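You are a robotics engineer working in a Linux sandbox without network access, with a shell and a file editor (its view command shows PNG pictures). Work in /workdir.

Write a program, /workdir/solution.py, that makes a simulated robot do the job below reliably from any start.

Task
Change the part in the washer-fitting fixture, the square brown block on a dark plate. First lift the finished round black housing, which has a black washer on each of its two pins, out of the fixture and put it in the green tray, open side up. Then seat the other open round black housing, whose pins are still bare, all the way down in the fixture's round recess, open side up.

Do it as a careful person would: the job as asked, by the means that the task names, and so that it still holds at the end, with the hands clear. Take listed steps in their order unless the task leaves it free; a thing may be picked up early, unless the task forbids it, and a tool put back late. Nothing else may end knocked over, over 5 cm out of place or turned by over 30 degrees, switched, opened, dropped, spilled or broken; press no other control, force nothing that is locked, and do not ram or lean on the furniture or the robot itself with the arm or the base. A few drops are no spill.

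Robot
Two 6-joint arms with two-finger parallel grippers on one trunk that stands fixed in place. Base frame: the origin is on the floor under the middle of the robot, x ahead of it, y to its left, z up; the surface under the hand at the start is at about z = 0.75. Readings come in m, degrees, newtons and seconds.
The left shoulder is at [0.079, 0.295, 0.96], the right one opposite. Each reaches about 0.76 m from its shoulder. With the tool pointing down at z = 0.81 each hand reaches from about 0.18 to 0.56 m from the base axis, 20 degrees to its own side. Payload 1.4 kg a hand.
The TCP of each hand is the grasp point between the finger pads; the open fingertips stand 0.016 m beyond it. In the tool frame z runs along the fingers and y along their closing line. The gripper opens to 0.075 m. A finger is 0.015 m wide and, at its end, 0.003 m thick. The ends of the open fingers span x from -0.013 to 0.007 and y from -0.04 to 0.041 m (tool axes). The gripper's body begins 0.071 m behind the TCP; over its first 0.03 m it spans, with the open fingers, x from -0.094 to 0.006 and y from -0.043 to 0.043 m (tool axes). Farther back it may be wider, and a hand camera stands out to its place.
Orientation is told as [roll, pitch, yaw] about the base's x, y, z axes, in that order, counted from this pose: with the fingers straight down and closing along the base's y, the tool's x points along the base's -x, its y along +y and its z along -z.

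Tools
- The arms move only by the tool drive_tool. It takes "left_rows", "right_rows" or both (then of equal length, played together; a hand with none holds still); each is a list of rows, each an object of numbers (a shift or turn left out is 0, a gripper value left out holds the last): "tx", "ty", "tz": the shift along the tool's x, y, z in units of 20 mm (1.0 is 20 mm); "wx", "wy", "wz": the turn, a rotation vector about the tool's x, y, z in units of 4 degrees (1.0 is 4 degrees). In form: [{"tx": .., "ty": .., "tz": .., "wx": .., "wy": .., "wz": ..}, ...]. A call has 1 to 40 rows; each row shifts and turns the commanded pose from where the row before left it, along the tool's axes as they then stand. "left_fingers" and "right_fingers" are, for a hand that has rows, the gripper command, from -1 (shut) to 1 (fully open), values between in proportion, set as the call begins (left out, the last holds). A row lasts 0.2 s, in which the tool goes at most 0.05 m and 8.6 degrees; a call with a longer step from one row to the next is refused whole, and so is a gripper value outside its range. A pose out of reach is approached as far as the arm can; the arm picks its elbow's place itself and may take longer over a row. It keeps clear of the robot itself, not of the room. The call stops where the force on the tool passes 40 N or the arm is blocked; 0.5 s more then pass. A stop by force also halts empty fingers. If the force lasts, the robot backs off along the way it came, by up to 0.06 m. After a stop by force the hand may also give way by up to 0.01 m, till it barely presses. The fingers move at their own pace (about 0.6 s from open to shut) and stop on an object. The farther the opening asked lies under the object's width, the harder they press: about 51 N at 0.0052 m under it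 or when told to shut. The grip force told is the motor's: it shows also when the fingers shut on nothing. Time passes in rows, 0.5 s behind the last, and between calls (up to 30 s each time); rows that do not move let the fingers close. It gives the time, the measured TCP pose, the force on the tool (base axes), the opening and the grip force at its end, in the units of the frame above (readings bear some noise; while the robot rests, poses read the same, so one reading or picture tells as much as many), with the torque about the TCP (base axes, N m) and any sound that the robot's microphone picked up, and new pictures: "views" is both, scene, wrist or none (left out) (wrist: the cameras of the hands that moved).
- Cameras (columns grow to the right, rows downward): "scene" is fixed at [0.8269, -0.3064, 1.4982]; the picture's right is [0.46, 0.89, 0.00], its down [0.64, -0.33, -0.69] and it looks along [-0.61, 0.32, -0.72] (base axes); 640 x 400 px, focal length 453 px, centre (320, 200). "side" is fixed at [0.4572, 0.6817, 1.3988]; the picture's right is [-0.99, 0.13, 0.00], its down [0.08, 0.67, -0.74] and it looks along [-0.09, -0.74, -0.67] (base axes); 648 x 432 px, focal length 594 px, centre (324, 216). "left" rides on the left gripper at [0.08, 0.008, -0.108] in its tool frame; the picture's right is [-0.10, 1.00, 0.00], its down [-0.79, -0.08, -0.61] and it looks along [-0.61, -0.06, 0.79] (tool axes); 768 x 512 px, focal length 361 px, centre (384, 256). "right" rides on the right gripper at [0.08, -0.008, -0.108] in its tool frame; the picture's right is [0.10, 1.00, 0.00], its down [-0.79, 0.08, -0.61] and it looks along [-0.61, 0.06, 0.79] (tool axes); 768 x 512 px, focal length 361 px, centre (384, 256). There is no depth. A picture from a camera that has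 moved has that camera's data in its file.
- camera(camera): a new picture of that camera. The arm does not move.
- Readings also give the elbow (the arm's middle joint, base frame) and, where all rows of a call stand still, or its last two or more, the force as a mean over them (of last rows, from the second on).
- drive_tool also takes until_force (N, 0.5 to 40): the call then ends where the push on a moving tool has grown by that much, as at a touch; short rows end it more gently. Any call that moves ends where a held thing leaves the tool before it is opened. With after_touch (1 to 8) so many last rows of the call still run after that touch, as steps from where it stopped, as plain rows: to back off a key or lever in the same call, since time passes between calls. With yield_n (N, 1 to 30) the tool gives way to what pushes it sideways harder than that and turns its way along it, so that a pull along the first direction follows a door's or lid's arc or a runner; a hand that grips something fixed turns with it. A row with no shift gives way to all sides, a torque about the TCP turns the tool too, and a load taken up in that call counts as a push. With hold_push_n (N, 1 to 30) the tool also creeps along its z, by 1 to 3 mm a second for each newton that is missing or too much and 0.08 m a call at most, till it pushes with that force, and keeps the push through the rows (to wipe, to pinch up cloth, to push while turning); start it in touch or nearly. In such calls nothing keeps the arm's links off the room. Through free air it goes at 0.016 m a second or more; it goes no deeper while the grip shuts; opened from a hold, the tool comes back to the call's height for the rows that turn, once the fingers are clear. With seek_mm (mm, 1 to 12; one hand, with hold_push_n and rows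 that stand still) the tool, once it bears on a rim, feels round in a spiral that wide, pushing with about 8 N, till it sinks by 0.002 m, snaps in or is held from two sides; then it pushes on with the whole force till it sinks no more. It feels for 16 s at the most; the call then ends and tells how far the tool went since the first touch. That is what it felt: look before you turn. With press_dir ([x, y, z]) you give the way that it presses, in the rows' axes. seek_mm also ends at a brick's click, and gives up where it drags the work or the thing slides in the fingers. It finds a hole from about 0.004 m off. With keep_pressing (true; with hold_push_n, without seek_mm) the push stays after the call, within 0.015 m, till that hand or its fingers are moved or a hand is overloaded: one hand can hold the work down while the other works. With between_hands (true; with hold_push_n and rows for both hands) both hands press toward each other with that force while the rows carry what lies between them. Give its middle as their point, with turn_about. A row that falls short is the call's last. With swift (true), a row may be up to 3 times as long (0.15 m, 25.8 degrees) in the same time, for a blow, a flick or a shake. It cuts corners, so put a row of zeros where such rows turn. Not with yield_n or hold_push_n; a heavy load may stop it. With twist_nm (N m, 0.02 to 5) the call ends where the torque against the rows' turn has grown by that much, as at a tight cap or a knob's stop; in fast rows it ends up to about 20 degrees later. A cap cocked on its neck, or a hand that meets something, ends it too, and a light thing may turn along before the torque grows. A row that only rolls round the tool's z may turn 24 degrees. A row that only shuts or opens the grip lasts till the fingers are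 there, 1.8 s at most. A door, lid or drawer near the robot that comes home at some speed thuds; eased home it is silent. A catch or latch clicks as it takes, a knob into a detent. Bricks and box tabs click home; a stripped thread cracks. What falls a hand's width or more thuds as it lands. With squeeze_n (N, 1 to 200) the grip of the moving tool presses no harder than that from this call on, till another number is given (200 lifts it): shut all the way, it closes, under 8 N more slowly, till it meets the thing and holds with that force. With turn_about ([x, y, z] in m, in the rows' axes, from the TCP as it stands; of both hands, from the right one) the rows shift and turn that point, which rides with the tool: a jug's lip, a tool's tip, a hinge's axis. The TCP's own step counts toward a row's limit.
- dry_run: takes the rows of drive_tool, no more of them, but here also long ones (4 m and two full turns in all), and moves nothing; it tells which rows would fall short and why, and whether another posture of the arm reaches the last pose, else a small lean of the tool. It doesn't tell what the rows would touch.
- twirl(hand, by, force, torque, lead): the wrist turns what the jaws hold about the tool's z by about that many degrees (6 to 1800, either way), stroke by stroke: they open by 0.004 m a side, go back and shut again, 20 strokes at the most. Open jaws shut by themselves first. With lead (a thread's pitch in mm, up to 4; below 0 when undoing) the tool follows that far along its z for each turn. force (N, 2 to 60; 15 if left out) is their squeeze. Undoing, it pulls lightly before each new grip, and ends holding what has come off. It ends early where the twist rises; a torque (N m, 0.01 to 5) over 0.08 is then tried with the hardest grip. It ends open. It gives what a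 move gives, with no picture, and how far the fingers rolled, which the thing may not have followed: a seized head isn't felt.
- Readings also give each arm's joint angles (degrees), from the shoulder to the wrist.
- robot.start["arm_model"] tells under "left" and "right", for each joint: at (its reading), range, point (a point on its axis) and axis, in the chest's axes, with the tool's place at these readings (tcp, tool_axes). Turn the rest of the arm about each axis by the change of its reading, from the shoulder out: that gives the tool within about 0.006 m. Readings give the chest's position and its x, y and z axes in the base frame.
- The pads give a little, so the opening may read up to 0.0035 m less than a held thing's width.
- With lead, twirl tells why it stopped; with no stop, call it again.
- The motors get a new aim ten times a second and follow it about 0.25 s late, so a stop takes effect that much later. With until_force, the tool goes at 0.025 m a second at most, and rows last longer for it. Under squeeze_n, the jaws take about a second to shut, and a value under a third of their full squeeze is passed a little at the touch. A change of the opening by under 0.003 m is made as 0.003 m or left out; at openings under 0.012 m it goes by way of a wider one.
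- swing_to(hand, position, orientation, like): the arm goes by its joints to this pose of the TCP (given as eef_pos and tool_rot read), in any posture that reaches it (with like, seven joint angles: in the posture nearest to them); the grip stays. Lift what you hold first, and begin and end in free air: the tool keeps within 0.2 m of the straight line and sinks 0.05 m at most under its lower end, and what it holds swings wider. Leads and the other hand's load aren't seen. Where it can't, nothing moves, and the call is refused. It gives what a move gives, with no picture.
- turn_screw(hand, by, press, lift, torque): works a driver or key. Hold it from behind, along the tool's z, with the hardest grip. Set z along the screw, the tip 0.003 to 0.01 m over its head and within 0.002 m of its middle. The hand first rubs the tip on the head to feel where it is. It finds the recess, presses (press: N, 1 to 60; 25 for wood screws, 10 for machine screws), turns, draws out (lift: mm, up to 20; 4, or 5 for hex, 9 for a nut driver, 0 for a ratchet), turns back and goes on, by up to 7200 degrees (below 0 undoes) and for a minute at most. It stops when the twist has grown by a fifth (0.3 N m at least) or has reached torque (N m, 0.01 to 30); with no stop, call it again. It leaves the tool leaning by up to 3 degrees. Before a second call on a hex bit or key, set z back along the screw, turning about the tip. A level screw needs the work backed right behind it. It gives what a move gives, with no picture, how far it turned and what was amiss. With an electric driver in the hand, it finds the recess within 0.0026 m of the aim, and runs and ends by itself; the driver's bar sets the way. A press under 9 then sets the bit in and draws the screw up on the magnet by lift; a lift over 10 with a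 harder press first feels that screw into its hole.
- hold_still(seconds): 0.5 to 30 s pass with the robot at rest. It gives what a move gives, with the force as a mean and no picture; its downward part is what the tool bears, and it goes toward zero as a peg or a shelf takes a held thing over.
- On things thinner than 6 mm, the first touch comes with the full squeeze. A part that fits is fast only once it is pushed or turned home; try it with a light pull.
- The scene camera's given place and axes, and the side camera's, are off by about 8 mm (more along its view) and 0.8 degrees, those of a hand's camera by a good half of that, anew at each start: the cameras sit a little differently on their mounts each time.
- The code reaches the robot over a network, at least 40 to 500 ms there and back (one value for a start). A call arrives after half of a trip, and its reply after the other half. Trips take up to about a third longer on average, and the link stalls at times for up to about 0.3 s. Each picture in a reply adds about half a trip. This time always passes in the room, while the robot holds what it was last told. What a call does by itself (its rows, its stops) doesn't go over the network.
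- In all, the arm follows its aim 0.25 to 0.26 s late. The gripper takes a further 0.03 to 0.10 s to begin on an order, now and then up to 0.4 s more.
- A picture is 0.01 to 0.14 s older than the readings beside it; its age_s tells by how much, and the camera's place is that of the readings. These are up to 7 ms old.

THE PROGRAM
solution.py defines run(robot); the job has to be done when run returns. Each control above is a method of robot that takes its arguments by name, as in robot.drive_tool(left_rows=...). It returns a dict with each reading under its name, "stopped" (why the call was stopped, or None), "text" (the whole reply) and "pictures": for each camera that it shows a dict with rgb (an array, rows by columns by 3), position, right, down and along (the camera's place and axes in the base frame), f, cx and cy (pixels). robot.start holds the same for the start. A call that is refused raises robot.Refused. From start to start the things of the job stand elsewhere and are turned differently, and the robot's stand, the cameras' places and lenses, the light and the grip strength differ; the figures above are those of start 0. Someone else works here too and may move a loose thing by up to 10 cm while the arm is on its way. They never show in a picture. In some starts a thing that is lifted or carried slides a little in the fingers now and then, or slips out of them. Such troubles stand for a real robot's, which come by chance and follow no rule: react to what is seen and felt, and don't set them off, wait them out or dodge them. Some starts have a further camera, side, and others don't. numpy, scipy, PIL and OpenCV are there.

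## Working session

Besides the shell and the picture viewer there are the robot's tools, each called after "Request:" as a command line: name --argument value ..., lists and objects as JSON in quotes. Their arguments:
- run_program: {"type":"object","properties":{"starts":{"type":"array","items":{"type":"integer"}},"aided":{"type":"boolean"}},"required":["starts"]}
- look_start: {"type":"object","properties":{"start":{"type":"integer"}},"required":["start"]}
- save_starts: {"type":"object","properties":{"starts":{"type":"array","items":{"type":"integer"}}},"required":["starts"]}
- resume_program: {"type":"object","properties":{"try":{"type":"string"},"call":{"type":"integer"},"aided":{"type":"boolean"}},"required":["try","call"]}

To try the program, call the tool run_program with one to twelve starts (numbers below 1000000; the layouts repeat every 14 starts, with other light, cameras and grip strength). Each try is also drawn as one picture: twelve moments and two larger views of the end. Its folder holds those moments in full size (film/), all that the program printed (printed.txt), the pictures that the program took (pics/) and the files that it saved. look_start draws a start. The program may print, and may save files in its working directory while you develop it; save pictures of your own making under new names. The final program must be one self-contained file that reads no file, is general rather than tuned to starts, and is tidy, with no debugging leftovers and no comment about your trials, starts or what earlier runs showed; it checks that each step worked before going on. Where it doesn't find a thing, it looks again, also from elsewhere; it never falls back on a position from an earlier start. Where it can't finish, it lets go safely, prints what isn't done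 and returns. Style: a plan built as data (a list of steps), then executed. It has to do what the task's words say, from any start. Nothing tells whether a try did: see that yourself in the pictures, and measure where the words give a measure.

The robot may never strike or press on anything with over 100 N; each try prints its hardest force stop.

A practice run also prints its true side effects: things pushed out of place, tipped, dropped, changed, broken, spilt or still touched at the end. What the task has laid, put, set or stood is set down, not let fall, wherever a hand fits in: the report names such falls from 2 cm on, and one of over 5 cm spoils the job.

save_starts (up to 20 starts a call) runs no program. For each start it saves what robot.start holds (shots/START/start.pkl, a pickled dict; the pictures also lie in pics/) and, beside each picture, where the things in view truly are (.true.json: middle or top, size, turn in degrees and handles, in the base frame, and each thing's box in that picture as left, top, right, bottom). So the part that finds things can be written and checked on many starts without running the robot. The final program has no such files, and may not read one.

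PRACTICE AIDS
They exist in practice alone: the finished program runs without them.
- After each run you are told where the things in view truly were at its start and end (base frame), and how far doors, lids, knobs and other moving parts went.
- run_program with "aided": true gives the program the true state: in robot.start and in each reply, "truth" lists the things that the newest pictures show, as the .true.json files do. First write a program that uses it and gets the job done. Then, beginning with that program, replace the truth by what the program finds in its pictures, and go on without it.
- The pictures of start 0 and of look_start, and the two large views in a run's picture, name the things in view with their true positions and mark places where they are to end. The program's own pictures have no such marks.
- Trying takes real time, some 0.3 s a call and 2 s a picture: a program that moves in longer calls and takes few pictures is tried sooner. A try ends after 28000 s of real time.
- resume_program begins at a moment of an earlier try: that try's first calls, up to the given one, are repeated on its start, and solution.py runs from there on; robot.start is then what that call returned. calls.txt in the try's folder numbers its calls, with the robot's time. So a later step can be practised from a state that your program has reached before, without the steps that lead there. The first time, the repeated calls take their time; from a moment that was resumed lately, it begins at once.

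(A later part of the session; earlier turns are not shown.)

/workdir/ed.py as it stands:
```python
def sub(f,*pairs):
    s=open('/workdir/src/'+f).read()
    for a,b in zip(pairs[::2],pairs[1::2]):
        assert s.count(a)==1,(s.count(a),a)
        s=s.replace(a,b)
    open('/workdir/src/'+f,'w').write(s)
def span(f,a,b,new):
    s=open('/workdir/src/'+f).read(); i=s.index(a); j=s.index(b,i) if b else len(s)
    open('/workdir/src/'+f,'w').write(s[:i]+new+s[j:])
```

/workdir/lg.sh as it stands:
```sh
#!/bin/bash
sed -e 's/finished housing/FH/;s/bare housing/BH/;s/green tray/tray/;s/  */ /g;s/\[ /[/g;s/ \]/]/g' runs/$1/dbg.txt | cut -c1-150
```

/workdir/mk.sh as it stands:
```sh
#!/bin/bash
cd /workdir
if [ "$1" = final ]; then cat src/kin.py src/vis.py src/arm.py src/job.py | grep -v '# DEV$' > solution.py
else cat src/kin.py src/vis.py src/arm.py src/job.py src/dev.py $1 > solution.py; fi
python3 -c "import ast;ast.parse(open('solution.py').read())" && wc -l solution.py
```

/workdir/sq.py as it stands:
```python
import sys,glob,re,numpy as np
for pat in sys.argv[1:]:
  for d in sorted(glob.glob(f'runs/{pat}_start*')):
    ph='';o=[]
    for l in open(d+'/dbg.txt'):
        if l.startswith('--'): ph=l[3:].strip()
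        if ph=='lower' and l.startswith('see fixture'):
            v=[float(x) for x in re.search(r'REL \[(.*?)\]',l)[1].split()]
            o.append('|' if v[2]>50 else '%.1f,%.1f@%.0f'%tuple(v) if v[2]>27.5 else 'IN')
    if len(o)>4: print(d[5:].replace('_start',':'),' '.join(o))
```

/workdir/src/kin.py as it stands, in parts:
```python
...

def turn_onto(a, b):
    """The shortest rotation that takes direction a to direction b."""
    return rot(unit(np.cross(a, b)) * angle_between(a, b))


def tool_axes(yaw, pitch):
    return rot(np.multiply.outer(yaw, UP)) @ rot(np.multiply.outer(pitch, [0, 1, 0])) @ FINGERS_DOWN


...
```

```bash
cd /workdir && python3 sq.py 018 | cut -c1-200; python3 sm.py 018 | cut -c1-200; for r in 018_start305 017_start200 017_start204; do echo == $r; ./lg.sh $r | grep -B4 -A9 TROUBLE | cut -c1-140; done
```

```text
018:210 | -2.6,1.0@39 -2.4,-0.1@40 -2.0,0.0@41 IN
018:300 | -6.1,3.3@36 0.2,0.3@42 -1.3,0.0@41 IN
018:303 | -3.5,-0.6@38 -2.5,1.1@40 0.4,-0.5@43 -2.7,1.2@40 IN
018:306 | -2.4,-0.6@41 1.6,-0.2@42 -0.9,1.2@41 IN
start210  bar0.23 cal0.74 fin0.79 fix0.93 gre0.69 w [3.6, 3.9] | F n5 phi-41 pit-5 dz0 dp0 B n6 phi96 pit6 dz1 dp0 | {} 1
start300  bar0.64 cal0.84 fin0.76 fix0.93 gre0.72 w [3.5, 3.5] | F n5 phi-47 pit-11 dz2 dp2 B n6 phi99 pit-11 dz0 dp1 | {} 1
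start301  bar0.08 cal0.80 fin0.80 fix0.91 gre0.79 w [3.5, 3.6] | F n5 phi-41 pit-4 dz0 dp0 B n5 phi-39 pit5 dz0 dp0 | {} 1
start302  bar0.80 cal0.78 fin0.74 fix0.76 gre0.69 w [3.6, 3.6] | F n5 phi-47 pit-11 dz3 dp0 B n4 phi77 pit-16 dz1 dp0 | {} 0
start303  bar0.77 cal0.81 fin0.76 fix0.82 gre0.75 w [3.5, 4.1] | F n5 phi-47 pit-11 dz10 dp2 B n7 phi-39 pit4 dz0 dp1 | {} 0
start304  bar0.77 cal0.80 fin0.74 fix0.77 gre0.73 w [3.7, 3.5] | F n5 phi-47 pit-12 dz1 dp0 B n4 phi-38 pit-5 dz1 dp0 | {} 0
start305  bar0.83 cal0.78 fin0.72 fix0.96 gre0.62 w [3.6, 3.6, 3.6] | F n7 phi-46 pit-14 dz109 dp6 B n5 phi-34 pit-12 dz0 dp2 | {} 1
start306  bar0.78 cal0.81 fin0.73 fix0.77 gre0.72 w [3.7, 3.5] | F n5 phi-47 pit-11 dz1 dp0 B n6 phi-31 pit-20 dz0 dp0 | {} 1
start307  bar0.80 cal0.87 fin0.76 fix0.97 gre0.55 w [3.4, 3.8] | F n5 phi-47 pit-11 dz0 dp0 B n5 phi94 pit4 dz1 dp0 | {} 0
start308  bar0.80 cal0.84 fin0.74 fix0.80 gre0.68 w [3.6, 3.9] | F n5 phi-42 pit-5 dz0 dp0 B n5 phi96 pit5 dz1 dp0 | {} 0
start309  bar0.10 cal0.84 fin0.76 fix0.86 gre0.70 w [3.5, 4.1] | F n5 phi-47 pit-11 dz0 dp0 B n4 phi-41 pit4 dz0 dp0 | {} 1
start310  bar0.78 cal0.79 fin0.76 fix0.92 gre0.75 w [3.6, 3.6] | F n5 phi-47 pit-12 dz0 dp0 B n4 phi-42 pit-5 dz0 dp0 | {} 0
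== 018_start305
 #18 r t 39.2 [482.5 -77.7 840.4] [18.2, -7.8, -51.7] F [4.1, 2.2, -2.2] w 0.0033 52.6 
see FH 0.84 [0.9 0.9 -2.3] z 65.5 tilt 2.6 r 59.6 z 36.0 phi -46 lean 24.3 pitch -14.3 
-- carry
 #20 r t 42.7 [444. -207.5 850.1] [23.2, -5.0, -16.8] F [0.2, -0.7, 0.3] w 0.0 40.8 stopped in row 10 (right hand): the held thing left the 
TROUBLE the right arm stopped short (stopped in row 10 (right hand): the held thing left the tool; the commanded pose is now the measured on
 #21 r t 43.7 [443.9 -207.5 850.1] [23.2, -5.0, -16.8] F [0.1, -0.9, 0.1] w 0.0 41.0 
 #22 r t 45.2 [443.9 -207.3 850.2] [23.2, -5.0, -16.7] F [-0.6, 1.0, -0.8] w 0.0172 0.2 
 #23 r t 47.0 [432.7 -218.7 879.1] [22.8, -4.7, -16.9] F [-0.3, 0.3, -1.5] w 0.0172 0.0 
 #24 r t 49.0 [422.6 -169.8 893.] [0.6, -2.9, 17.9] F [-4.9, -2.6, -0.4] w 0.0749 0.1 
 #25 r t 49.8 [424.7 -170.1 893.4] [0.7, -3.4, 18.1] F [-1.3, -0.8, -1.4] w 0.0749 0.0 
calibrate 0.88 [-6.7 4.3 4.9] [0.1 -0.2 0.3]
see FH 0.72 [3.7 10.7 -11.2] z 0.8 tilt 2.4 r 39.2 z 144.6 phi -80 lean -2.3 pitch -9.3 
-- choose_grip
GRIP r 58.0 z 34.0 phi -45 lean 24.0 pitch -12.0 room 21 19
== 017_start200
-- take
 #46 l t 86.9 [348.7 304.2 782.4] [-24.5, -2.8, -2.1] F [0.1, 0.0, 1.8] w 0.0036 55.3 
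-- lift
 #47 l t 89.5 [347.6 304.1 835.9] [-24.5, -2.3, -2.0] F [0.1, -0.5, 0.0] w 0.0 37.3 stopped in row 9 (left hand): the held thing left the to
TROUBLE the left arm stopped short (stopped in row 9 (left hand): the held thing left the tool; the commanded pose is now the measured one)
 #48 l t 90.5 [347.6 304.1 835.9] [-24.5, -2.3, -2.0] F [0.6, 1.0, 0.1] w 0.0 37.4 
 #49 l t 92.2 [347.6 304.1 835.9] [-24.5, -2.3, -2.0] F [0.3, 0.9, 0.5] w 0.017 0.0 
 #50 l t 94.0 [347.2 318.5 869.] [-24.6, -2.4, -1.9] F [-1.1, -0.3, -1.9] w 0.017 0.0 
 #51 l t 95.7 [306.5 251.7 896.5] [-1.2, -11.0, -8.7] F [4.5, -0.2, 1.7] w 0.075 0.0 
 #52 l t 96.6 [304.3 251.9 893.3] [-0.4, -9.7, -8.6] F [-2.5, 2.2, -0.5] w 0.075 0.1 
calibrate 0.84 [10.2 -2.8 -9.] [-0. 0. 0.]
see BH 0.81 [2.1 -9.3 -11.3] z 0.7 tilt 0.2 r 41.2 z 141.9 phi 29 lean -0.3 pitch -9.0 
-- choose_grip
GRIP r 58.0 z 34.0 phi 104 lean 24.0 pitch 6.0 room 19 31
== 017_start204
 #18 r t 50.5 [477. -73.3 853.9] [25.4, -7.8, -51.7] F [0.8, 0.6, -2.0] w 0.0036 49.8 
see FH 0.86 [1.1 0.2 0.4] z 64.9 tilt 1.2 r 58.5 z 34.3 phi -44 lean 23.3 pitch -13.2 
-- carry
 #20 r t 53.8 [472.4 -176.5 856.4] [26.8, -9.4, -29.3] F [0.6, -0.1, -0.7] w 0.0 38.5 stopped in row 7 (right hand): the held thing left the
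TROUBLE the right arm stopped short (stopped in row 7 (right hand): the held thing left the tool; the commanded pose is now the measured one
 #21 r t 54.9 [472.4 -176.5 856.4] [26.9, -9.4, -29.3] F [-0.6, 0.1, -0.1] w 0.0 38.9 
 #22 r t 56.6 [472.4 -176.4 856.4] [26.8, -9.4, -29.3] F [0.1, -0.9, -0.3] w 0.0169 0.1 
 #23 r t 58.5 [458.3 -185.6 885.7] [26.3, -9.1, -29.4] F [3.0, 2.1, -1.2] w 0.0169 0.0 
 #24 r t 61.0 [463. -135.9 898.] [3.6, -10.5, 20.1] F [-9.0, -3.7, -1.8] w 0.0748 0.1 
 #25 r t 62.0 [463.2 -135.1 897.8] [3.5, -10.1, 20.0] F [-4.8, -1.8, -0.7] w 0.0748 0.1 
calibrate 0.94 [1.4 3.8 -3.3] [-0.3 -0.1 0.3]
see FH 0.81 [4.5 3.5 -1.3] z 10.7 tilt 17.6 r 43.6 z 133.3 phi -150 lean 16.0 pitch -2.4 
-- choose_grip
GRIP r 58.0 z 34.0 phi -45 lean 24.0 pitch -12.0 room 30 17
```

View /workdir/runs/018_start305/film.png

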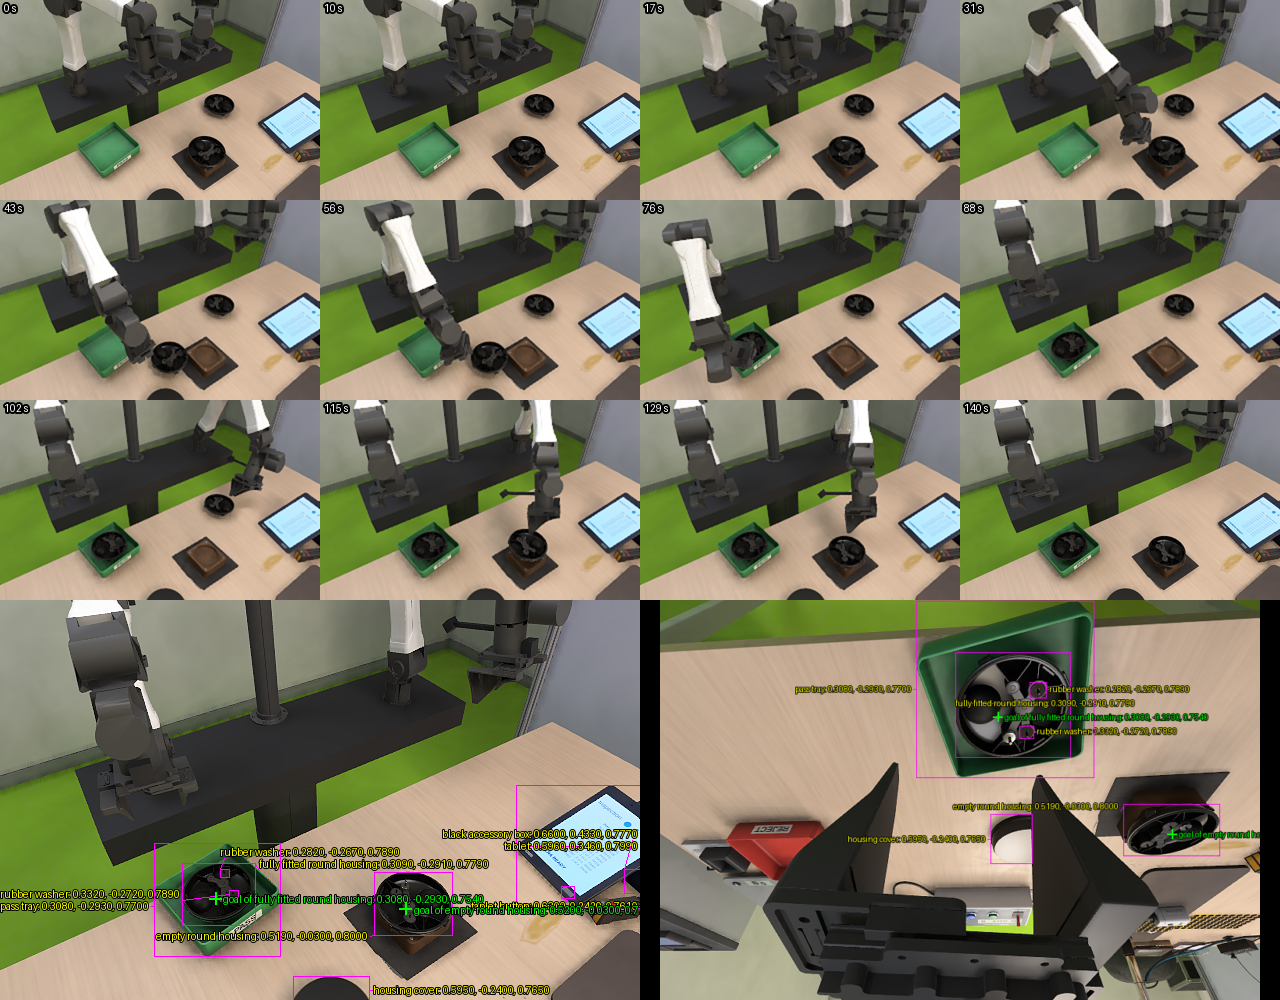

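```bash
cd /workdir && ./mk.sh final && python3 - <<'E'
import ast,re,collections
s=open('solution.py').read(); t=ast.parse(s)
defs=set()
for n in ast.walk(t):
    if isinstance(n,(ast.FunctionDef,ast.ClassDef)): defs.add(n.name)
    if isinstance(n,ast.Name) and isinstance(n.ctx,ast.Store): defs.add(n.id)
    if isinstance(n,ast.Attribute) and isinstance(n.ctx,ast.Store): defs.add(n.attr)
    if isinstance(n,ast.alias): defs.add(n.asname or n.name)
    if isinstance(n,ast.arg): defs.add(n.arg)
used={n.id for n in ast.walk(t) if isinstance(n,ast.Name) and isinstance(n.ctx,ast.Load)}|{n.attr for n in ast.walk(t) if isinstance(n,ast.Attribute) and isinstance(n.ctx,ast.Load)}
print('unused',sorted(defs-used))
import builtins
print('undefined',sorted({n.id for n in ast.walk(t) if isinstance(n,ast.Name)}-defs-set(dir(builtins))))
print('long',[i+1 for i,l in enumerate(s.split('\n')) if len(l)>120])
for f in ast.walk(t):
    if isinstance(f,ast.FunctionDef):
        st={n.id for n in ast.walk(f) if isinstance(n,ast.Name) and isinstance(n.ctx,ast.Store)}|{a.arg for a in f.args.args}
        ld={n.id for n in ast.walk(f) if isinstance(n,ast.Name) and isinstance(n.ctx,ast.Load)}
        if st-ld-{'_','self'}: print(f.name,st-ld)
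E
grep -n "#" solution.py | cut -c1-150; grep -n "open(\|pickle\|truth\|dbg\|sleep" solution.py
```

```text
1019 solution.py
unused ['_', '__call__', '__init__', '__matmul__', 'run', 'turn_onto']
undefined ['trouble']
long []
is_dark {'blue'}
25:# ---------------------------------------------------------------- geometry
103:        self.low[2], self.high[2] = 24 * DEG, 138 * DEG  # neither stretched out nor folded on itself
138:# ---------------------------------------------------------------- what the things look like
139:# An edge is a row of point, direction and tone. Seen from above, the tone is lower on its left.
203:                            [27.3, 2.3, 39.1, 7.2], [-8.6, 12.9, 34.2, 9.5]])  # middle of the top, radius
234:    AIM, PLAY = 1.2 * MM, 3.5 * MM  # how far from the middle a housing may be to go in, and to count as in
235:    CLOSE_FIT = 0.6  # the share of its edges that has to show beside a housing
280:# ---------------------------------------------------------------- pictures
282:GOOD_FIT = 0.58  # the share of a thing's edges that a picture has to show
466:# ---------------------------------------------------------------- the arms
470:FRICTION = DEG * np.array([0.19, 0.64, 0.38, 0.3, 0.25, 0.2])  # how far each joint trails its command
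472:JOINT_ERRORS = DEG * np.array([0.01, 1.5, 2, 3, 3, 1])  # how far a joint may stand off its reading
473:TRAVEL_HEIGHT = BENCH + 0.13  # an empty hand passes over the work here
646:# ---------------------------------------------------------------- finding the things
648:SURVEY_SPOTS = [(0.35, 0.25), (0.45, 0.05), (0.5, 0.3), (0.3, 0.42)]  # for the left hand, mirrored for the right
654:        self.rests_at = rests_at  # its height, for as long as it is known to stand level
735:# ---------------------------------------------------------------- moving a housing
737:WALL_SPOTS = {94: 0, -40: 1, 84: 5, 104: 5}  # bearings clear of the ribs, lugs and dome: how much less liked
742:MOST_SLIDE = 8 * MM  # a housing that hangs lower in the fingers is gripped anew before it is carried
743:ASTRIDE = 21 * MM  # the opening with which the fingers pass over the wall
744:CLEARANCE = 27 * MM  # of a carried housing over its holder
749:    bearing -= way_round * (1.7 - 0.28 * pitch)  # the fingers stand out to one side of the TCP
763:        self.grip = None  # the tool in the housing's frame
765:        self.taken_from = None  # the housing's former pose, for as long as the fingers are on it
800:        turns = range(0, 360, 90)  # from afar, the sides of a holder look alike
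835:        off_corner = np.cos(2 * (yaws + np.arctan2(grip.p[1], grip.p[0]) - end.yaw())) ** 2  # the camera needs one
914:        short = -1.3 * MM * heading(self.arm.bearing(self.holder.pose.p))  # the arm gives way outward as it bears down
961:            with suppress(Trouble):  # a stop on the way down means that it stands
976:# ---------------------------------------------------------------- the plan
```

```bash
cd /workdir && python3 - <<'E'
from ed import *
span('kin.py','def turn_onto','def tool_axes','')
E
./mk.sh final && sed -n '640,735p' solution.py
```

```text
1014 solution.py

# ---------------------------------------------------------------- finding the things

SURVEY_SPOTS = [(0.35, 0.25), (0.45, 0.05), (0.5, 0.3), (0.3, 0.42)]  # for the left hand, mirrored for the right


class Thing:
    def __init__(self, name, model, colour, rests_at=BENCH):
        self.name, self.model, self.colour = name, model, colour
        self.rests_at = rests_at  # its height, for as long as it is known to stand level
        self.pose = None

    def is_found(self):
        return self.pose is not None

    def at_rest(self):
        return Pose(np.r_[self.pose.p[:2], self.rests_at], rot(self.pose.yaw() * UP))

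    def sight_near(self, place, picture):
        if self.model is HOUSING:
            return picture.fit_housing(Pose(place + 12 * MM * UP), doubt(20, 15, 3 if self.rests_at else 8, 0))
        guess = Pose(place, self.at_rest().R) if self.is_found() else Pose(place)
        return picture.fit(self.model.edges, guess, doubt(20, 8, 3, 30))


class Cell:
    """The robot and what it knows of the things on the bench."""

    def __init__(self, robot):
        self.robot = robot
        readings = dict(robot.start)
        self.arms = [Arm(robot, side, readings) for side in ("left", "right")]
        self.finished = Thing("finished housing", HOUSING, is_dark, BENCH + FIXTURE.SEAT)
        self.bare = Thing("bare housing", HOUSING, is_dark, BENCH)
        self.fixture = Thing("fixture", FIXTURE, is_dark)
        self.tray = Thing("green tray", TRAY, is_green)

    def make_way_for(self, arm):
        for other in self.arms:
            if other is not arm:
                other.park()

    def hands_are_clear(self):
        return all(arm.is_parked() for arm in self.arms)

    def pictures(self):
        """New pictures from ever more viewpoints."""
        for name in ("scene", "side"):
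            if name in self.robot.start["pictures"]:
                yield Picture(self.robot.camera(camera=name)["pictures"][name])
        for arm in self.arms:
            yield arm.picture()
        if any(arm.holds() for arm in self.arms):
            return
        for x, y in SURVEY_SPOTS:
            for arm, sign in zip(self.arms, (1, -1)):
                self.make_way_for(arm)
                arm.look_at(np.array([x, sign * y, BENCH]), 0.22)
                yield arm.picture()

    def find(self, thing):
        if not any(self.find_in(picture, thing) for picture in self.pictures()):
            raise Trouble(f"the {thing.name} isn't to be seen")

    def find_in(self, picture, thing):
        sightings = []
        for place in picture.spots(thing.colour):
            if all(distance(Pose(place), each.pose) > 0.1 for each in sightings):
                score, pose = thing.sight_near(place, picture)
                if score > GOOD_FIT:
                    sightings.append(Sighting(score, picture.at_height(pose, thing.rests_at or BENCH)))
        for _, pose in sorted(sightings, key=lambda each: -each.score):
            if thing.model is not HOUSING or self.is_that_housing(picture, pose, thing):
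                thing.pose = pose
                return True
        return False

    def is_that_housing(self, picture, pose, housing):
        """The finished housing is the one first seen in the fixture; from then on each is followed."""
        other = self.bare if housing is self.finished else self.finished
        if other.is_found():
            return distance(pose, other.pose) > (distance(pose, housing.pose) if housing.is_found() else 0.11)
        picture = picture.without(pose(HOUSING.hull))
        under = pose @ Pose(-FIXTURE.SEAT * UP)
        score, fixture = picture.fit_turned(FIXTURE.edges, under, range(0, 360, 30), doubt(2, 4, 1, 12), 0.4)
        if score > GOOD_FIT:
            self.fixture.pose = fixture
        return score > GOOD_FIT


# ---------------------------------------------------------------- moving a housing

WALL_SPOTS = {94: 0, -40: 1, 84: 5, 104: 5}  # bearings clear of the ribs, lugs and dome: how much less liked
PITCHES = {-12: 0, -20: 3, -4: 4, -28: 12, 6: 14}
WALL_LEAN = 24 * DEG
WIDEST_WALL = 5.5 * MM
```

Request:
run_program --starts '[1011,1012,1013,1014,1015,1016,1017,1018,1019,1020,1021,1023]'

```text
start 1011: the program ran to its end; ended at 116 s after 65 calls; force stops 0; side effects: none; picture: runs/019_start1011/film.png
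truly, at the start (base frame, m): fully fitted round housing middle [0.52, -0.031, 0.8], turned -90.0 degrees; pass tray top [0.356, -0.247, 0.754], turned 75.0 degrees; empty round housing middle [0.354, 0.228, 0.775], turned 88.0 degrees; brown nest top [0.52, -0.03, 0.775], turned -90.0 degrees; pass tray middle [0.356, -0.247, 0.77], turned 75.0 degrees; rubber washer middle [0.541, -0.001, 0.81], turned -90.0 degrees; rubber washer middle [0.541, -0.051, 0.81], turned -90.0 degrees; brown nest fixture middle [0.523, -0.034, 0.769], turned -90.0 degrees; housing cover middle [0.595, -0.24, 0.765], turned -90.0 degrees; tablet button middle [0.63, 0.242, 0.761], slid to -0.0 (shut 0.0, open 0.001); tablet middle [0.596, 0.346, 0.799], turned -9.0 degrees
truly, at the end (base frame, m): fully fitted round housing middle [0.359, -0.244, 0.779], turned -21.0 degrees; pass tray top [0.356, -0.247, 0.754], turned 75.0 degrees; empty round housing middle [0.521, -0.031, 0.8], turned 168.0 degrees; brown nest top [0.52, -0.03, 0.775], turned -90.0 degrees; rubber washer middle [0.339, -0.214, 0.789], turned -21.0 degrees; rubber washer middle [0.386, -0.232, 0.789], turned -21.0 degrees; pass tray middle [0.356, -0.247, 0.77], turned 75.0 degrees; tablet middle [0.596, 0.346, 0.799], turned -9.0 degrees; housing cover middle [0.595, -0.24, 0.765], turned -90.0 degrees; tablet button middle [0.63, 0.242, 0.761], slid to -0.0 (shut 0.0, open 0.001); black accessory box middle [0.66, 0.433, 0.777], turned -99.0 degrees
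truly, parts that move: tablet button slides from 0 (shut) to 1 (open) mm: -0 at the start, -0 to -0 on the way, -0 at the end; black box lid turns from 0 (shut) to 170 (open) degrees: -0 at the start, -0 to -0 on the way, -0 at the end; console power switch turns from 0 (shut) to 50 (open) degrees: 50 at the start, 50 to 50 on the way, 50 at the end; inspect button slides from 0 (shut) to 3 (open) mm: -0 at the start, -0 to -0 on the way, -0 at the end; green button slides from 0 (shut) to 3 (open) mm: -0 at the start, -0 to -0 on the way, -0 at the end
The part is changed.

start 1012: the program ran to its end; ended at 171 s after 68 calls; force stops 0; side effects: none; picture: runs/019_start1012/film.png
truly, at the start (base frame, m): fully fitted round housing middle [0.52, 0.019, 0.8], turned -90.0 degrees; pass tray top [0.325, -0.268, 0.754], turned 36.0 degrees; empty round housing middle [0.348, 0.244, 0.775], turned 122.0 degrees; brown nest top [0.52, 0.02, 0.775], turned -90.0 degrees; pass tray middle [0.325, -0.268, 0.77], turned 36.0 degrees; rubber washer middle [0.541, -0.001, 0.81], turned -90.0 degrees; brown nest fixture middle [0.523, 0.016, 0.769], turned -90.0 degrees; rubber washer middle [0.541, 0.049, 0.81], turned -90.0 degrees; housing cover middle [0.595, -0.19, 0.765], turned -90.0 degrees; tablet middle [0.596, 0.396, 0.799], turned -9.0 degrees; tablet button middle [0.63, 0.292, 0.761], slid to -0.0 (shut 0.0, open 0.001)
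truly, at the end (base frame, m): fully fitted round housing middle [0.326, -0.27, 0.779], turned -50.0 degrees; pass tray top [0.325, -0.268, 0.754], turned 36.0 degrees; empty round housing middle [0.52, 0.02, 0.8], turned 172.0 degrees; brown nest top [0.52, 0.02, 0.775], turned -90.0 degrees; rubber washer middle [0.356, -0.273, 0.789], turned -50.0 degrees; rubber washer middle [0.323, -0.234, 0.789], turned -50.0 degrees; pass tray middle [0.325, -0.268, 0.77], turned 36.0 degrees; tablet middle [0.596, 0.396, 0.799], turned -9.0 degrees; housing cover middle [0.595, -0.19, 0.765], turned -90.0 degrees; black box lid middle [0.66, 0.484, 0.806], turned to -0.0 degrees (shut 0.0, open 170.0)
truly, parts that move: tablet button slides from 0 (shut) to 1 (open) mm: -0 at the start, -0 to -0 on the way, -0 at the end; black box lid turns from 0 (shut) to 170 (open) degrees: -0 at the start, -0 to -0 on the way, -0 at the end; console power switch turns from 0 (shut) to 50 (open) degrees: 50 at the start, 50 to 50 on the way, 50 at the end; inspect button slides from 0 (shut) to 3 (open) mm: -0 at the start, -0 to -0 on the way, -0 at the end; green button slides from 0 (shut) to 3 (open) mm: -0 at the start, -0 to -0 on the way, -0 at the end
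The part is changed.

start 1013: the program ran to its end; ended at 137 s after 75 calls; force stops 0; side effects: none; picture: runs/019_start1013/film.png
truly, at the start (base frame, m): fully fitted round housing middle [0.52, -0.031, 0.8], turned -90.0 degrees; pass tray top [0.332, -0.168, 0.754], turned 10.0 degrees; empty round housing middle [0.341, 0.212, 0.775], turned 52.0 degrees; brown nest top [0.52, -0.03, 0.775], turned -90.0 degrees; pass tray middle [0.332, -0.168, 0.77], turned 10.0 degrees; rubber washer middle [0.541, -0.001, 0.81], turned -90.0 degrees; rubber washer middle [0.541, -0.051, 0.81], turned -90.0 degrees; brown nest fixture middle [0.523, -0.034, 0.769], turned -90.0 degrees; housing cover middle [0.595, -0.24, 0.765], turned -90.0 degrees; tablet button middle [0.63, 0.242, 0.761], slid to -0.0 (shut 0.0, open 0.001); tablet middle [0.596, 0.346, 0.799], turned -9.0 degrees
truly, at the end (base frame, m): fully fitted round housing middle [0.333, -0.168, 0.779], turned 2.0 degrees; pass tray top [0.332, -0.168, 0.754], turned 10.0 degrees; empty round housing middle [0.521, -0.031, 0.8], turned 48.0 degrees; brown nest top [0.52, -0.03, 0.775], turned -90.0 degrees; rubber washer middle [0.302, -0.149, 0.789], turned 2.0 degrees; rubber washer middle [0.353, -0.146, 0.789], turned 2.0 degrees; pass tray middle [0.332, -0.168, 0.77], turned 10.0 degrees; tablet middle [0.596, 0.346, 0.799], turned -9.0 degrees; housing cover middle [0.595, -0.24, 0.765], turned -90.0 degrees; brown nest fixture middle [0.523, -0.034, 0.769], turned -90.0 degrees
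truly, parts that move: tablet button slides from 0 (shut) to 1 (open) mm: -0 at the start, -0 to -0 on the way, -0 at the end; black box lid turns from 0 (shut) to 170 (open) degrees: -0 at the start, -0 to -0 on the way, -0 at the end; console power switch turns from 0 (shut) to 50 (open) degrees: 50 at the start, 50 to 50 on the way, 50 at the end; inspect button slides from 0 (shut) to 3 (open) mm: -0 at the start, -0 to -0 on the way, -0 at the end
Trying to seat the bare housing in the fixture: the bare housing is no longer where it was.
The part is changed.

start 1014: the program ran to its end; ended at 160 s after 94 calls; force stops 0; side effects: none; picture: runs/019_start1014/film.png
truly, at the start (base frame, m): fully fitted round housing middle [0.52, 0.019, 0.8], turned -90.0 degrees; pass tray top [0.364, -0.289, 0.754], turned -112.0 degrees; empty round housing middle [0.356, 0.314, 0.775], turned 0.0 degrees; brown nest top [0.52, 0.02, 0.775], turned -90.0 degrees; pass tray middle [0.364, -0.289, 0.77], turned -112.0 degrees; rubber washer middle [0.541, 0.049, 0.81], turned -90.0 degrees; rubber washer middle [0.541, -0.001, 0.81], turned -90.0 degrees; brown nest fixture middle [0.523, 0.016, 0.769], turned -90.0 degrees; housing cover middle [0.595, -0.19, 0.765], turned -90.0 degrees; tablet button middle [0.63, 0.292, 0.761], slid to -0.0 (shut 0.0, open 0.001); tablet middle [0.596, 0.396, 0.799], turned -9.0 degrees
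truly, at the end (base frame, m): fully fitted round housing middle [0.364, -0.287, 0.779], turned -24.0 degrees; pass tray top [0.364, -0.289, 0.754], turned -112.0 degrees; empty round housing middle [0.521, 0.019, 0.8], turned -95.0 degrees; brown nest top [0.52, 0.02, 0.775], turned -90.0 degrees; rubber washer middle [0.345, -0.256, 0.789], turned -24.0 degrees; rubber washer middle [0.392, -0.276, 0.789], turned -24.0 degrees; pass tray middle [0.364, -0.289, 0.77], turned -112.0 degrees; tablet middle [0.596, 0.396, 0.799], turned -9.0 degrees; housing cover middle [0.595, -0.19, 0.765], turned -90.0 degrees; tablet button middle [0.63, 0.292, 0.761], slid to -0.0 (shut 0.0, open 0.001); black box lid middle [0.66, 0.484, 0.806], turned to -0.0 degrees (shut 0.0, open 170.0); black accessory box middle [0.66, 0.483, 0.777], turned -99.0 degrees; brown nest fixture middle [0.523, 0.016, 0.769], turned -90.0 degrees
truly, parts that move: tablet button slides from 0 (shut) to 1 (open) mm: -0 at the start, -0 to -0 on the way, -0 at the end; black box lid turns from 0 (shut) to 170 (open) degrees: -0 at the start, -0 to -0 on the way, -0 at the end; console power switch turns from 0 (shut) to 50 (open) degrees: 50 at the start, 50 to 50 on the way, 50 at the end; inspect button slides from 0 (shut) to 3 (open) mm: -0 at the start, -0 to -0 on the way, -0 at the end; green button slides from 0 (shut) to 3 (open) mm: -0 at the start, -0 to -0 on the way, -0 at the end
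Trying to seat the bare housing in the fixture: the bare housing has slid to the fingertips.
The part is changed.

start 1015: the program ran to its end; ended at 222 s after 120 calls; force stops 0; side effects: none; picture: runs/019_start1015/film.png
truly, at the start (base frame, m): fully fitted round housing middle [0.52, 0.019, 0.8], turned -90.0 degrees; pass tray top [0.318, -0.275, 0.754], turned -148.0 degrees; empty round housing middle [0.326, 0.286, 0.775], turned -88.0 degrees; brown nest top [0.52, 0.02, 0.775], turned -90.0 degrees; rubber washer middle [0.541, 0.049, 0.81], turned -90.0 degrees; rubber washer middle [0.541, -0.001, 0.81], turned -90.0 degrees; pass tray middle [0.318, -0.275, 0.77], turned -148.0 degrees; brown nest fixture middle [0.523, 0.016, 0.769], turned -90.0 degrees; tablet button middle [0.63, 0.292, 0.761], slid to -0.0 (shut 0.0, open 0.001); tablet middle [0.596, 0.396, 0.799], turned -9.0 degrees; housing cover middle [0.595, -0.19, 0.765], turned -90.0 degrees
truly, at the end (base frame, m): fully fitted round housing middle [0.32, -0.276, 0.779], turned -46.0 degrees; pass tray top [0.318, -0.275, 0.754], turned -148.0 degrees; empty round housing middle [0.519, 0.02, 0.8], turned 151.0 degrees; brown nest top [0.52, 0.02, 0.775], turned -90.0 degrees; rubber washer middle [0.349, -0.276, 0.789], turned -46.0 degrees; rubber washer middle [0.314, -0.24, 0.789], turned -46.0 degrees; pass tray middle [0.318, -0.275, 0.77], turned -148.0 degrees; tablet middle [0.596, 0.396, 0.799], turned -9.0 degrees; housing cover middle [0.595, -0.19, 0.765], turned -90.0 degrees; tablet button middle [0.63, 0.292, 0.761], slid to -0.0 (shut 0.0, open 0.001); black box lid middle [0.66, 0.484, 0.806], turned to -0.0 degrees (shut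 0.0, open 170.0)
truly, parts that move: tablet button slides from 0 (shut) to 1 (open) mm: -0 at the start, -0 to -0 on the way, -0 at the end; black box lid turns from 0 (shut) to 170 (open) degrees: -0 at the start, -0 to -0 on the way, -0 at the end; console power switch turns from 0 (shut) to 50 (open) degrees: 50 at the start, 50 to 50 on the way, 50 at the end; inspect button slides from 0 (shut) to 3 (open) mm: -0 at the start, -0 to -0 on the way, -0 at the end; reset button slides from 0 (shut) to 3 (open) mm: -0 at the start, -0 to -0 on the way, -0 at the end; clear button slides from 0 (shut) to 3 (open) mm: -0 at the start, -0 to -0 on the way, -0 at the end; green button slides from 0 (shut) to 3 (open) mm: -0 at the start, -0 to -0 on the way, -0 at the end
Trying to put the finished housing in the green tray: the right arm stopped short (stopped in row 5 (right hand): the held thing left the tool; the commanded pose is now the measured one).
Trying to seat the bare housing in the fixture: the left arm stopped short (stopped in row 8 (left hand): the held thing left the tool; the commanded pose is now the measured one).
The part is changed.

start 1016: the program ran to its end; ended at 165 s after 84 calls; force stops 0; side effects: none; picture: runs/019_start1016/film.png
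truly, at the start (base frame, m): fully fitted round housing middle [0.52, -0.031, 0.8], turned -90.0 degrees; pass tray top [0.334, -0.331, 0.754], turned 99.0 degrees; empty round housing middle [0.345, 0.208, 0.775], turned -155.0 degrees; brown nest top [0.52, -0.03, 0.775], turned -90.0 degrees; rubber washer middle [0.541, -0.001, 0.81], turned -90.0 degrees; pass tray middle [0.334, -0.331, 0.77], turned 99.0 degrees; rubber washer middle [0.541, -0.051, 0.81], turned -90.0 degrees; brown nest fixture middle [0.523, -0.034, 0.769], turned -90.0 degrees; housing cover middle [0.595, -0.24, 0.765], turned -90.0 degrees; tablet button middle [0.63, 0.242, 0.761], slid to -0.0 (shut 0.0, open 0.001); tablet middle [0.596, 0.346, 0.799], turned -9.0 degrees
truly, at the end (base frame, m): fully fitted round housing middle [0.334, -0.333, 0.779], turned -10.0 degrees; pass tray top [0.334, -0.331, 0.754], turned 99.0 degrees; empty round housing middle [0.521, -0.03, 0.8], turned 148.0 degrees; brown nest top [0.52, -0.03, 0.775], turned -90.0 degrees; rubber washer middle [0.308, -0.307, 0.789], turned -10.0 degrees; rubber washer middle [0.358, -0.316, 0.789], turned -10.0 degrees; pass tray middle [0.334, -0.331, 0.77], turned 99.0 degrees; tablet middle [0.596, 0.346, 0.799], turned -9.0 degrees; housing cover middle [0.595, -0.24, 0.765], turned -90.0 degrees; brown nest fixture middle [0.523, -0.034, 0.769], turned -90.0 degrees; tablet button middle [0.63, 0.242, 0.761], slid to -0.0 (shut 0.0, open 0.001); black box lid middle [0.66, 0.434, 0.806], turned to -0.0 degrees (shut 0.0, open 170.0)
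truly, parts that move: tablet button slides from 0 (shut) to 1 (open) mm: -0 at the start, -0 to -0 on the way, -0 at the end; black box lid turns from 0 (shut) to 170 (open) degrees: -0 at the start, -0 to -0 on the way, -0 at the end; console power switch turns from 0 (shut) to 50 (open) degrees: 50 at the start, 50 to 50 on the way, 50 at the end; inspect button slides from 0 (shut) to 3 (open) mm: -0 at the start, -0 to -0 on the way, -0 at the end; green button slides from 0 (shut) to 3 (open) mm: -0 at the start, -0 to -0 on the way, -0 at the end
Trying to seat the bare housing in the fixture: the bare housing is no longer where it was.
The part is changed.

start 1017: the program ran to its end; ended at 176 s after 77 calls; force stops 0; side effects: none; picture: runs/019_start1017/film.png
truly, at the start (base frame, m): fully fitted round housing middle [0.57, 0.019, 0.8], turned -90.0 degrees; pass tray top [0.418, -0.224, 0.754], turned 155.0 degrees; empty round housing middle [0.437, 0.261, 0.775], turned -120.0 degrees; brown nest top [0.57, 0.02, 0.775], turned -90.0 degrees; pass tray middle [0.418, -0.224, 0.77], turned 155.0 degrees; rubber washer middle [0.591, 0.049, 0.81], turned -90.0 degrees; rubber washer middle [0.591, -0.001, 0.81], turned -90.0 degrees; brown nest fixture middle [0.573, 0.016, 0.769], turned -90.0 degrees; housing cover middle [0.645, -0.19, 0.765], turned -90.0 degrees
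truly, at the end (base frame, m): fully fitted round housing middle [0.419, -0.224, 0.779], turned -32.0 degrees; pass tray top [0.418, -0.224, 0.754], turned 155.0 degrees; empty round housing middle [0.57, 0.02, 0.8], turned -173.0 degrees; brown nest top [0.57, 0.02, 0.775], turned -90.0 degrees; rubber washer middle [0.405, -0.19, 0.789], turned -32.0 degrees; rubber washer middle [0.448, -0.217, 0.789], turned -32.0 degrees; pass tray middle [0.418, -0.224, 0.77], turned 155.0 degrees; tablet middle [0.646, 0.396, 0.799], turned -9.0 degrees; housing cover middle [0.645, -0.19, 0.765], turned -90.0 degrees; tablet button middle [0.68, 0.292, 0.761], slid to -0.0 (shut 0.0, open 0.001)
truly, parts that move: tablet button slides from 0 (shut) to 1 (open) mm: -0 at the start, -0 to -0 on the way, -0 at the end; console power switch turns from 0 (shut) to 50 (open) degrees: 50 at the start, 50 to 50 on the way, 50 at the end; green button slides from 0 (shut) to 3 (open) mm: -0 at the start, -0 to -0 on the way, -0 at the end; black box lid turns from 0 (shut) to 170 (open) degrees: -0 at the start, -0 to -0 on the way, -0 at the end
The part is changed.

start 1018: the program ran to its end; ended at 150 s after 90 calls; force stops 0; side effects: none; picture: runs/019_start1018/film.png
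truly, at the start (base frame, m): fully fitted round housing middle [0.47, 0.069, 0.8], turned -90.0 degrees; pass tray top [0.351, -0.271, 0.754], turned 144.0 degrees; empty round housing middle [0.345, 0.288, 0.775], turned 140.0 degrees; brown nest top [0.47, 0.07, 0.775], turned -90.0 degrees; pass tray middle [0.351, -0.271, 0.77], turned 144.0 degrees; rubber washer middle [0.491, 0.049, 0.81], turned -90.0 degrees; rubber washer middle [0.491, 0.099, 0.81], turned -90.0 degrees; housing cover middle [0.545, -0.14, 0.765], turned -90.0 degrees; brown nest fixture middle [0.473, 0.066, 0.769], turned -90.0 degrees; tablet button middle [0.58, 0.342, 0.761], slid to -0.0 (shut 0.0, open 0.001); tablet middle [0.546, 0.446, 0.799], turned -9.0 degrees
truly, at the end (base frame, m): fully fitted round housing middle [0.352, -0.27, 0.779], turned -29.0 degrees; pass tray top [0.351, -0.271, 0.754], turned 144.0 degrees; empty round housing middle [0.47, 0.07, 0.8], turned 163.0 degrees; brown nest top [0.471, 0.07, 0.775], turned -90.0 degrees; rubber washer middle [0.336, -0.238, 0.789], turned -29.0 degrees; rubber washer middle [0.38, -0.262, 0.789], turned -29.0 degrees; pass tray middle [0.351, -0.271, 0.77], turned 144.0 degrees; tablet middle [0.546, 0.446, 0.799], turned -9.0 degrees; tablet button middle [0.58, 0.342, 0.761], slid to -0.0 (shut 0.0, open 0.001); housing cover middle [0.545, -0.14, 0.765], turned -90.0 degrees; brown nest fixture middle [0.473, 0.066, 0.769], turned -90.0 degrees; black box lid middle [0.61, 0.535, 0.806], turned to -0.0 degrees (shut 0.0, open 170.0); green push-button switch middle [0.651, 0.376, 0.767], turned -23.0 degrees; reject tray middle [0.56, -0.595, 0.77], turned -90.0 degrees; black accessory box middle [0.61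, 0.533, 0.777], turned -99.0 degrees
truly, parts that move: tablet button slides from 0 (shut) to 1 (open) mm: -0 at the start, -0 to -0 on the way, -0 at the end; black box lid turns from 0 (shut) to 170 (open) degrees: -0 at the start, -0 to -0 on the way, -0 at the end; inspect button slides from 0 (shut) to 3 (open) mm: -0 at the start, -0 to -0 on the way, -0 at the end; clear button slides from 0 (shut) to 3 (open) mm: -0 at the start, -0 to -0 on the way, -0 at the end; green button slides from 0 (shut) to 3 (open) mm: -0 at the start, -0 to -0 on the way, -0 at the end; console power switch turns from 0 (shut) to 50 (open) degrees: 50 at the start, 50 to 50 on the way, 50 at the end
The part is changed.

start 1019: the program ran to its end; ended at 134 s after 66 calls; force stops 0; side effects: none; picture: runs/019_start1019/film.png
truly, at the start (base frame, m): fully fitted round housing middle [0.52, -0.031, 0.8], turned -90.0 degrees; pass tray top [0.308, -0.293, 0.754], turned 101.0 degrees; empty round housing middle [0.353, 0.184, 0.775], turned 117.0 degrees; brown nest top [0.52, -0.03, 0.775], turned -90.0 degrees; pass tray middle [0.308, -0.293, 0.77], turned 101.0 degrees; rubber washer middle [0.541, -0.051, 0.81], turned -90.0 degrees; rubber washer middle [0.541, -0.001, 0.81], turned -90.0 degrees; brown nest fixture middle [0.523, -0.034, 0.769], turned -90.0 degrees; housing cover middle [0.595, -0.24, 0.765], turned -90.0 degrees; tablet middle [0.596, 0.346, 0.799], turned -9.0 degrees; tablet button middle [0.63, 0.242, 0.761], slid to -0.0 (shut 0.0, open 0.001)
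truly, at the end (base frame, m): fully fitted round housing middle [0.307, -0.292, 0.779], turned -8.0 degrees; pass tray top [0.308, -0.293, 0.754], turned 101.0 degrees; empty round housing middle [0.52, -0.03, 0.8], turned 160.0 degrees; brown nest top [0.52, -0.03, 0.775], turned -90.0 degrees; rubber washer middle [0.281, -0.267, 0.789], turned -8.0 degrees; rubber washer middle [0.331, -0.274, 0.789], turned -8.0 degrees; pass tray middle [0.308, -0.293, 0.77], turned 101.0 degrees; tablet middle [0.596, 0.346, 0.799], turned -9.0 degrees; housing cover middle [0.595, -0.24, 0.765], turned -90.0 degrees; tablet button middle [0.63, 0.242, 0.761], slid to -0.0 (shut 0.0, open 0.001)
truly, parts that move: tablet button slides from 0 (shut) to 1 (open) mm: -0 at the start, -0 to -0 on the way, -0 at the end; black box lid turns from 0 (shut) to 170 (open) degrees: -0 at the start, -0 to -0 on the way, -0 at the end; console power switch turns from 0 (shut) to 50 (open) degrees: 50 at the start, 50 to 50 on the way, 50 at the end; inspect button slides from 0 (shut) to 3 (open) mm: -0 at the start, -0 to -0 on the way, -0 at the end; green button slides from 0 (shut) to 3 (open) mm: -0 at the start, -0 to -0 on the way, -0 at the end
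Trying to seat the bare housing in the fixture: the bare housing is no longer where it was.
The part is changed.

start 1020: the program ran to its end; ended at 145 s after 80 calls; force stops 0; side effects: none; picture: runs/019_start1020/film.png
truly, at the start (base frame, m): fully fitted round housing middle [0.52, 0.069, 0.8], turned -90.0 degrees; pass tray top [0.363, -0.175, 0.754], turned 156.0 degrees; empty round housing middle [0.377, 0.255, 0.775], turned 106.0 degrees; brown nest top [0.52, 0.07, 0.775], turned -90.0 degrees; rubber washer middle [0.541, 0.099, 0.81], turned -90.0 degrees; pass tray middle [0.363, -0.175, 0.77], turned 156.0 degrees; rubber washer middle [0.541, 0.049, 0.81], turned -90.0 degrees; brown nest fixture middle [0.523, 0.066, 0.769], turned -90.0 degrees; tablet button middle [0.63, 0.342, 0.761], slid to -0.0 (shut 0.0, open 0.001); tablet middle [0.596, 0.446, 0.799], turned -9.0 degrees; housing cover middle [0.595, -0.14, 0.765], turned -90.0 degrees; green push-button switch middle [0.701, 0.376, 0.767], turned -23.0 degrees
truly, at the end (base frame, m): fully fitted round housing middle [0.363, -0.172, 0.779], turned -16.0 degrees; pass tray top [0.363, -0.175, 0.754], turned 156.0 degrees; empty round housing middle [0.519, 0.07, 0.8], turned 97.0 degrees; brown nest top [0.52, 0.07, 0.775], turned -90.0 degrees; rubber washer middle [0.34, -0.143, 0.789], turned -16.0 degrees; pass tray middle [0.363, -0.175, 0.77], turned 156.0 degrees; rubber washer middle [0.389, -0.157, 0.789], turned -16.0 degrees; tablet middle [0.596, 0.446, 0.799], turned -9.0 degrees; tablet button middle [0.63, 0.342, 0.761], slid to -0.0 (shut 0.0, open 0.001); brown nest fixture middle [0.523, 0.066, 0.769], turned -90.0 degrees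; housing cover middle [0.595, -0.14, 0.765], turned -90.0 degrees; black box lid middle [0.66, 0.534, 0.806], turned to -0.0 degrees (shut 0.0, open 170.0)
truly, parts that move: tablet button slides from 0 (shut) to 1 (open) mm: -0 at the start, -0 to -0 on the way, -0 at the end; console power switch turns from 0 (shut) to 50 (open) degrees: 50 at the start, 50 to 50 on the way, 50 at the end; inspect button slides from 0 (shut) to 3 (open) mm: -0 at the start, -0 to -0 on the way, -0 at the end; green button slides from 0 (shut) to 3 (open) mm: -0 at the start, -0 to -0 on the way, -0 at the end; black box lid turns from 0 (shut) to 170 (open) degrees: -0 at the start, -0 to -0 on the way, -0 at the end
The part is changed.

start 1021: the program ran to its end; ended at 119 s after 67 calls; force stops 0; side effects: none; picture: runs/019_start1021/film.png
truly, at the start (base frame, m): fully fitted round housing middle [0.52, 0.019, 0.8], turned -90.0 degrees; pass tray top [0.302, -0.15, 0.754], turned -177.0 degrees; empty round housing middle [0.331, 0.273, 0.775], turned 8.0 degrees; brown nest top [0.52, 0.02, 0.775], turned -90.0 degrees; pass tray middle [0.302, -0.15, 0.77], turned -177.0 degrees; rubber washer middle [0.541, -0.001, 0.81], turned -90.0 degrees; rubber washer middle [0.541, 0.049, 0.81], turned -90.0 degrees; brown nest fixture middle [0.523, 0.016, 0.769], turned -90.0 degrees; housing cover middle [0.595, -0.19, 0.765], turned -90.0 degrees; tablet button middle [0.63, 0.292, 0.761], slid to -0.0 (shut 0.0, open 0.001); tablet middle [0.596, 0.396, 0.799], turned -9.0 degrees
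truly, at the end (base frame, m): fully fitted round housing middle [0.303, -0.15, 0.779], turned 5.0 degrees; pass tray top [0.302, -0.15, 0.754], turned -177.0 degrees; empty round housing middle [0.521, 0.019, 0.8], turned 33.0 degrees; brown nest top [0.52, 0.02, 0.775], turned -90.0 degrees; rubber washer middle [0.271, -0.132, 0.789], turned 5.0 degrees; rubber washer middle [0.322, -0.127, 0.789], turned 5.0 degrees; pass tray middle [0.302, -0.15, 0.77], turned -177.0 degrees; tablet middle [0.596, 0.396, 0.799], turned -9.0 degrees; housing cover middle [0.595, -0.19, 0.765], turned -90.0 degrees; tablet button middle [0.63, 0.292, 0.761], slid to -0.0 (shut 0.0, open 0.001); black box lid middle [0.66, 0.484, 0.806], turned to -0.0 degrees (shut 0.0, open 170.0)
truly, parts that move: tablet button slides from 0 (shut) to 1 (open) mm: -0 at the start, -0 to -0 on the way, -0 at the end; black box lid turns from 0 (shut) to 170 (open) degrees: -0 at the start, -0 to -0 on the way, -0 at the end; green button slides from 0 (shut) to 3 (open) mm: -0 at the start, -0 to -0 on the way, -0 at the end
The part is changed.

start 1023: the program ran to its end; ended at 150 s after 93 calls; force stops 0; side effects: none; picture: runs/019_start1023/film.png
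truly, at the start (base frame, m): fully fitted round housing middle [0.57, 0.069, 0.8], turned -90.0 degrees; pass tray top [0.462, -0.191, 0.754], turned -25.0 degrees; empty round housing middle [0.426, 0.338, 0.775], turned -73.0 degrees; brown nest top [0.57, 0.07, 0.775], turned -90.0 degrees; rubber washer middle [0.591, 0.099, 0.81], turned -90.0 degrees; rubber washer middle [0.591, 0.049, 0.81], turned -90.0 degrees; brown nest fixture middle [0.573, 0.066, 0.769], turned -90.0 degrees; pass tray middle [0.462, -0.191, 0.77], turned -25.0 degrees; tablet button middle [0.68, 0.342, 0.761], slid to -0.0 (shut 0.0, open 0.001); tablet middle [0.646, 0.446, 0.799], turned -9.0 degrees; housing cover middle [0.645, -0.14, 0.765], turned -90.0 degrees
truly, at the end (base frame, m): fully fitted round housing middle [0.462, -0.188, 0.779], turned -23.0 degrees; pass tray top [0.461, -0.19, 0.754], turned -25.0 degrees; empty round housing middle [0.57, 0.068, 0.8], turned -106.0 degrees; brown nest top [0.57, 0.07, 0.775], turned -90.0 degrees; rubber washer middle [0.443, -0.158, 0.789], turned -23.0 degrees; pass tray middle [0.461, -0.19, 0.77], turned -25.0 degrees; rubber washer middle [0.489, -0.177, 0.789], turned -23.0 degrees; tablet middle [0.646, 0.446, 0.799], turned -9.0 degrees; housing cover middle [0.645, -0.14, 0.765], turned -90.0 degrees
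truly, parts that move: tablet button slides from 0 (shut) to 1 (open) mm: -0 at the start, -0 to -0 on the way, -0 at the end; console power switch turns from 0 (shut) to 50 (open) degrees: 50 at the start, 50 to 50 on the way, 50 at the end; reset button slides from 0 (shut) to 3 (open) mm: -0 at the start, -0 to -0 on the way, -0 at the end; clear button slides from 0 (shut) to 3 (open) mm: -0 at the start, -0 to -0 on the way, -0 at the end; inspect button slides from 0 (shut) to 3 (open) mm: -0 at the start, -0 to -0 on the way, -0 at the end; green button slides from 0 (shut) to 3 (open) mm: -0 at the start, -0 to -0 on the way, -0 at the end; black box lid turns from 0 (shut) to 170 (open) degrees: -0 at the start, -0 to -0 on the way, -0 at the end
The part is changed.
```

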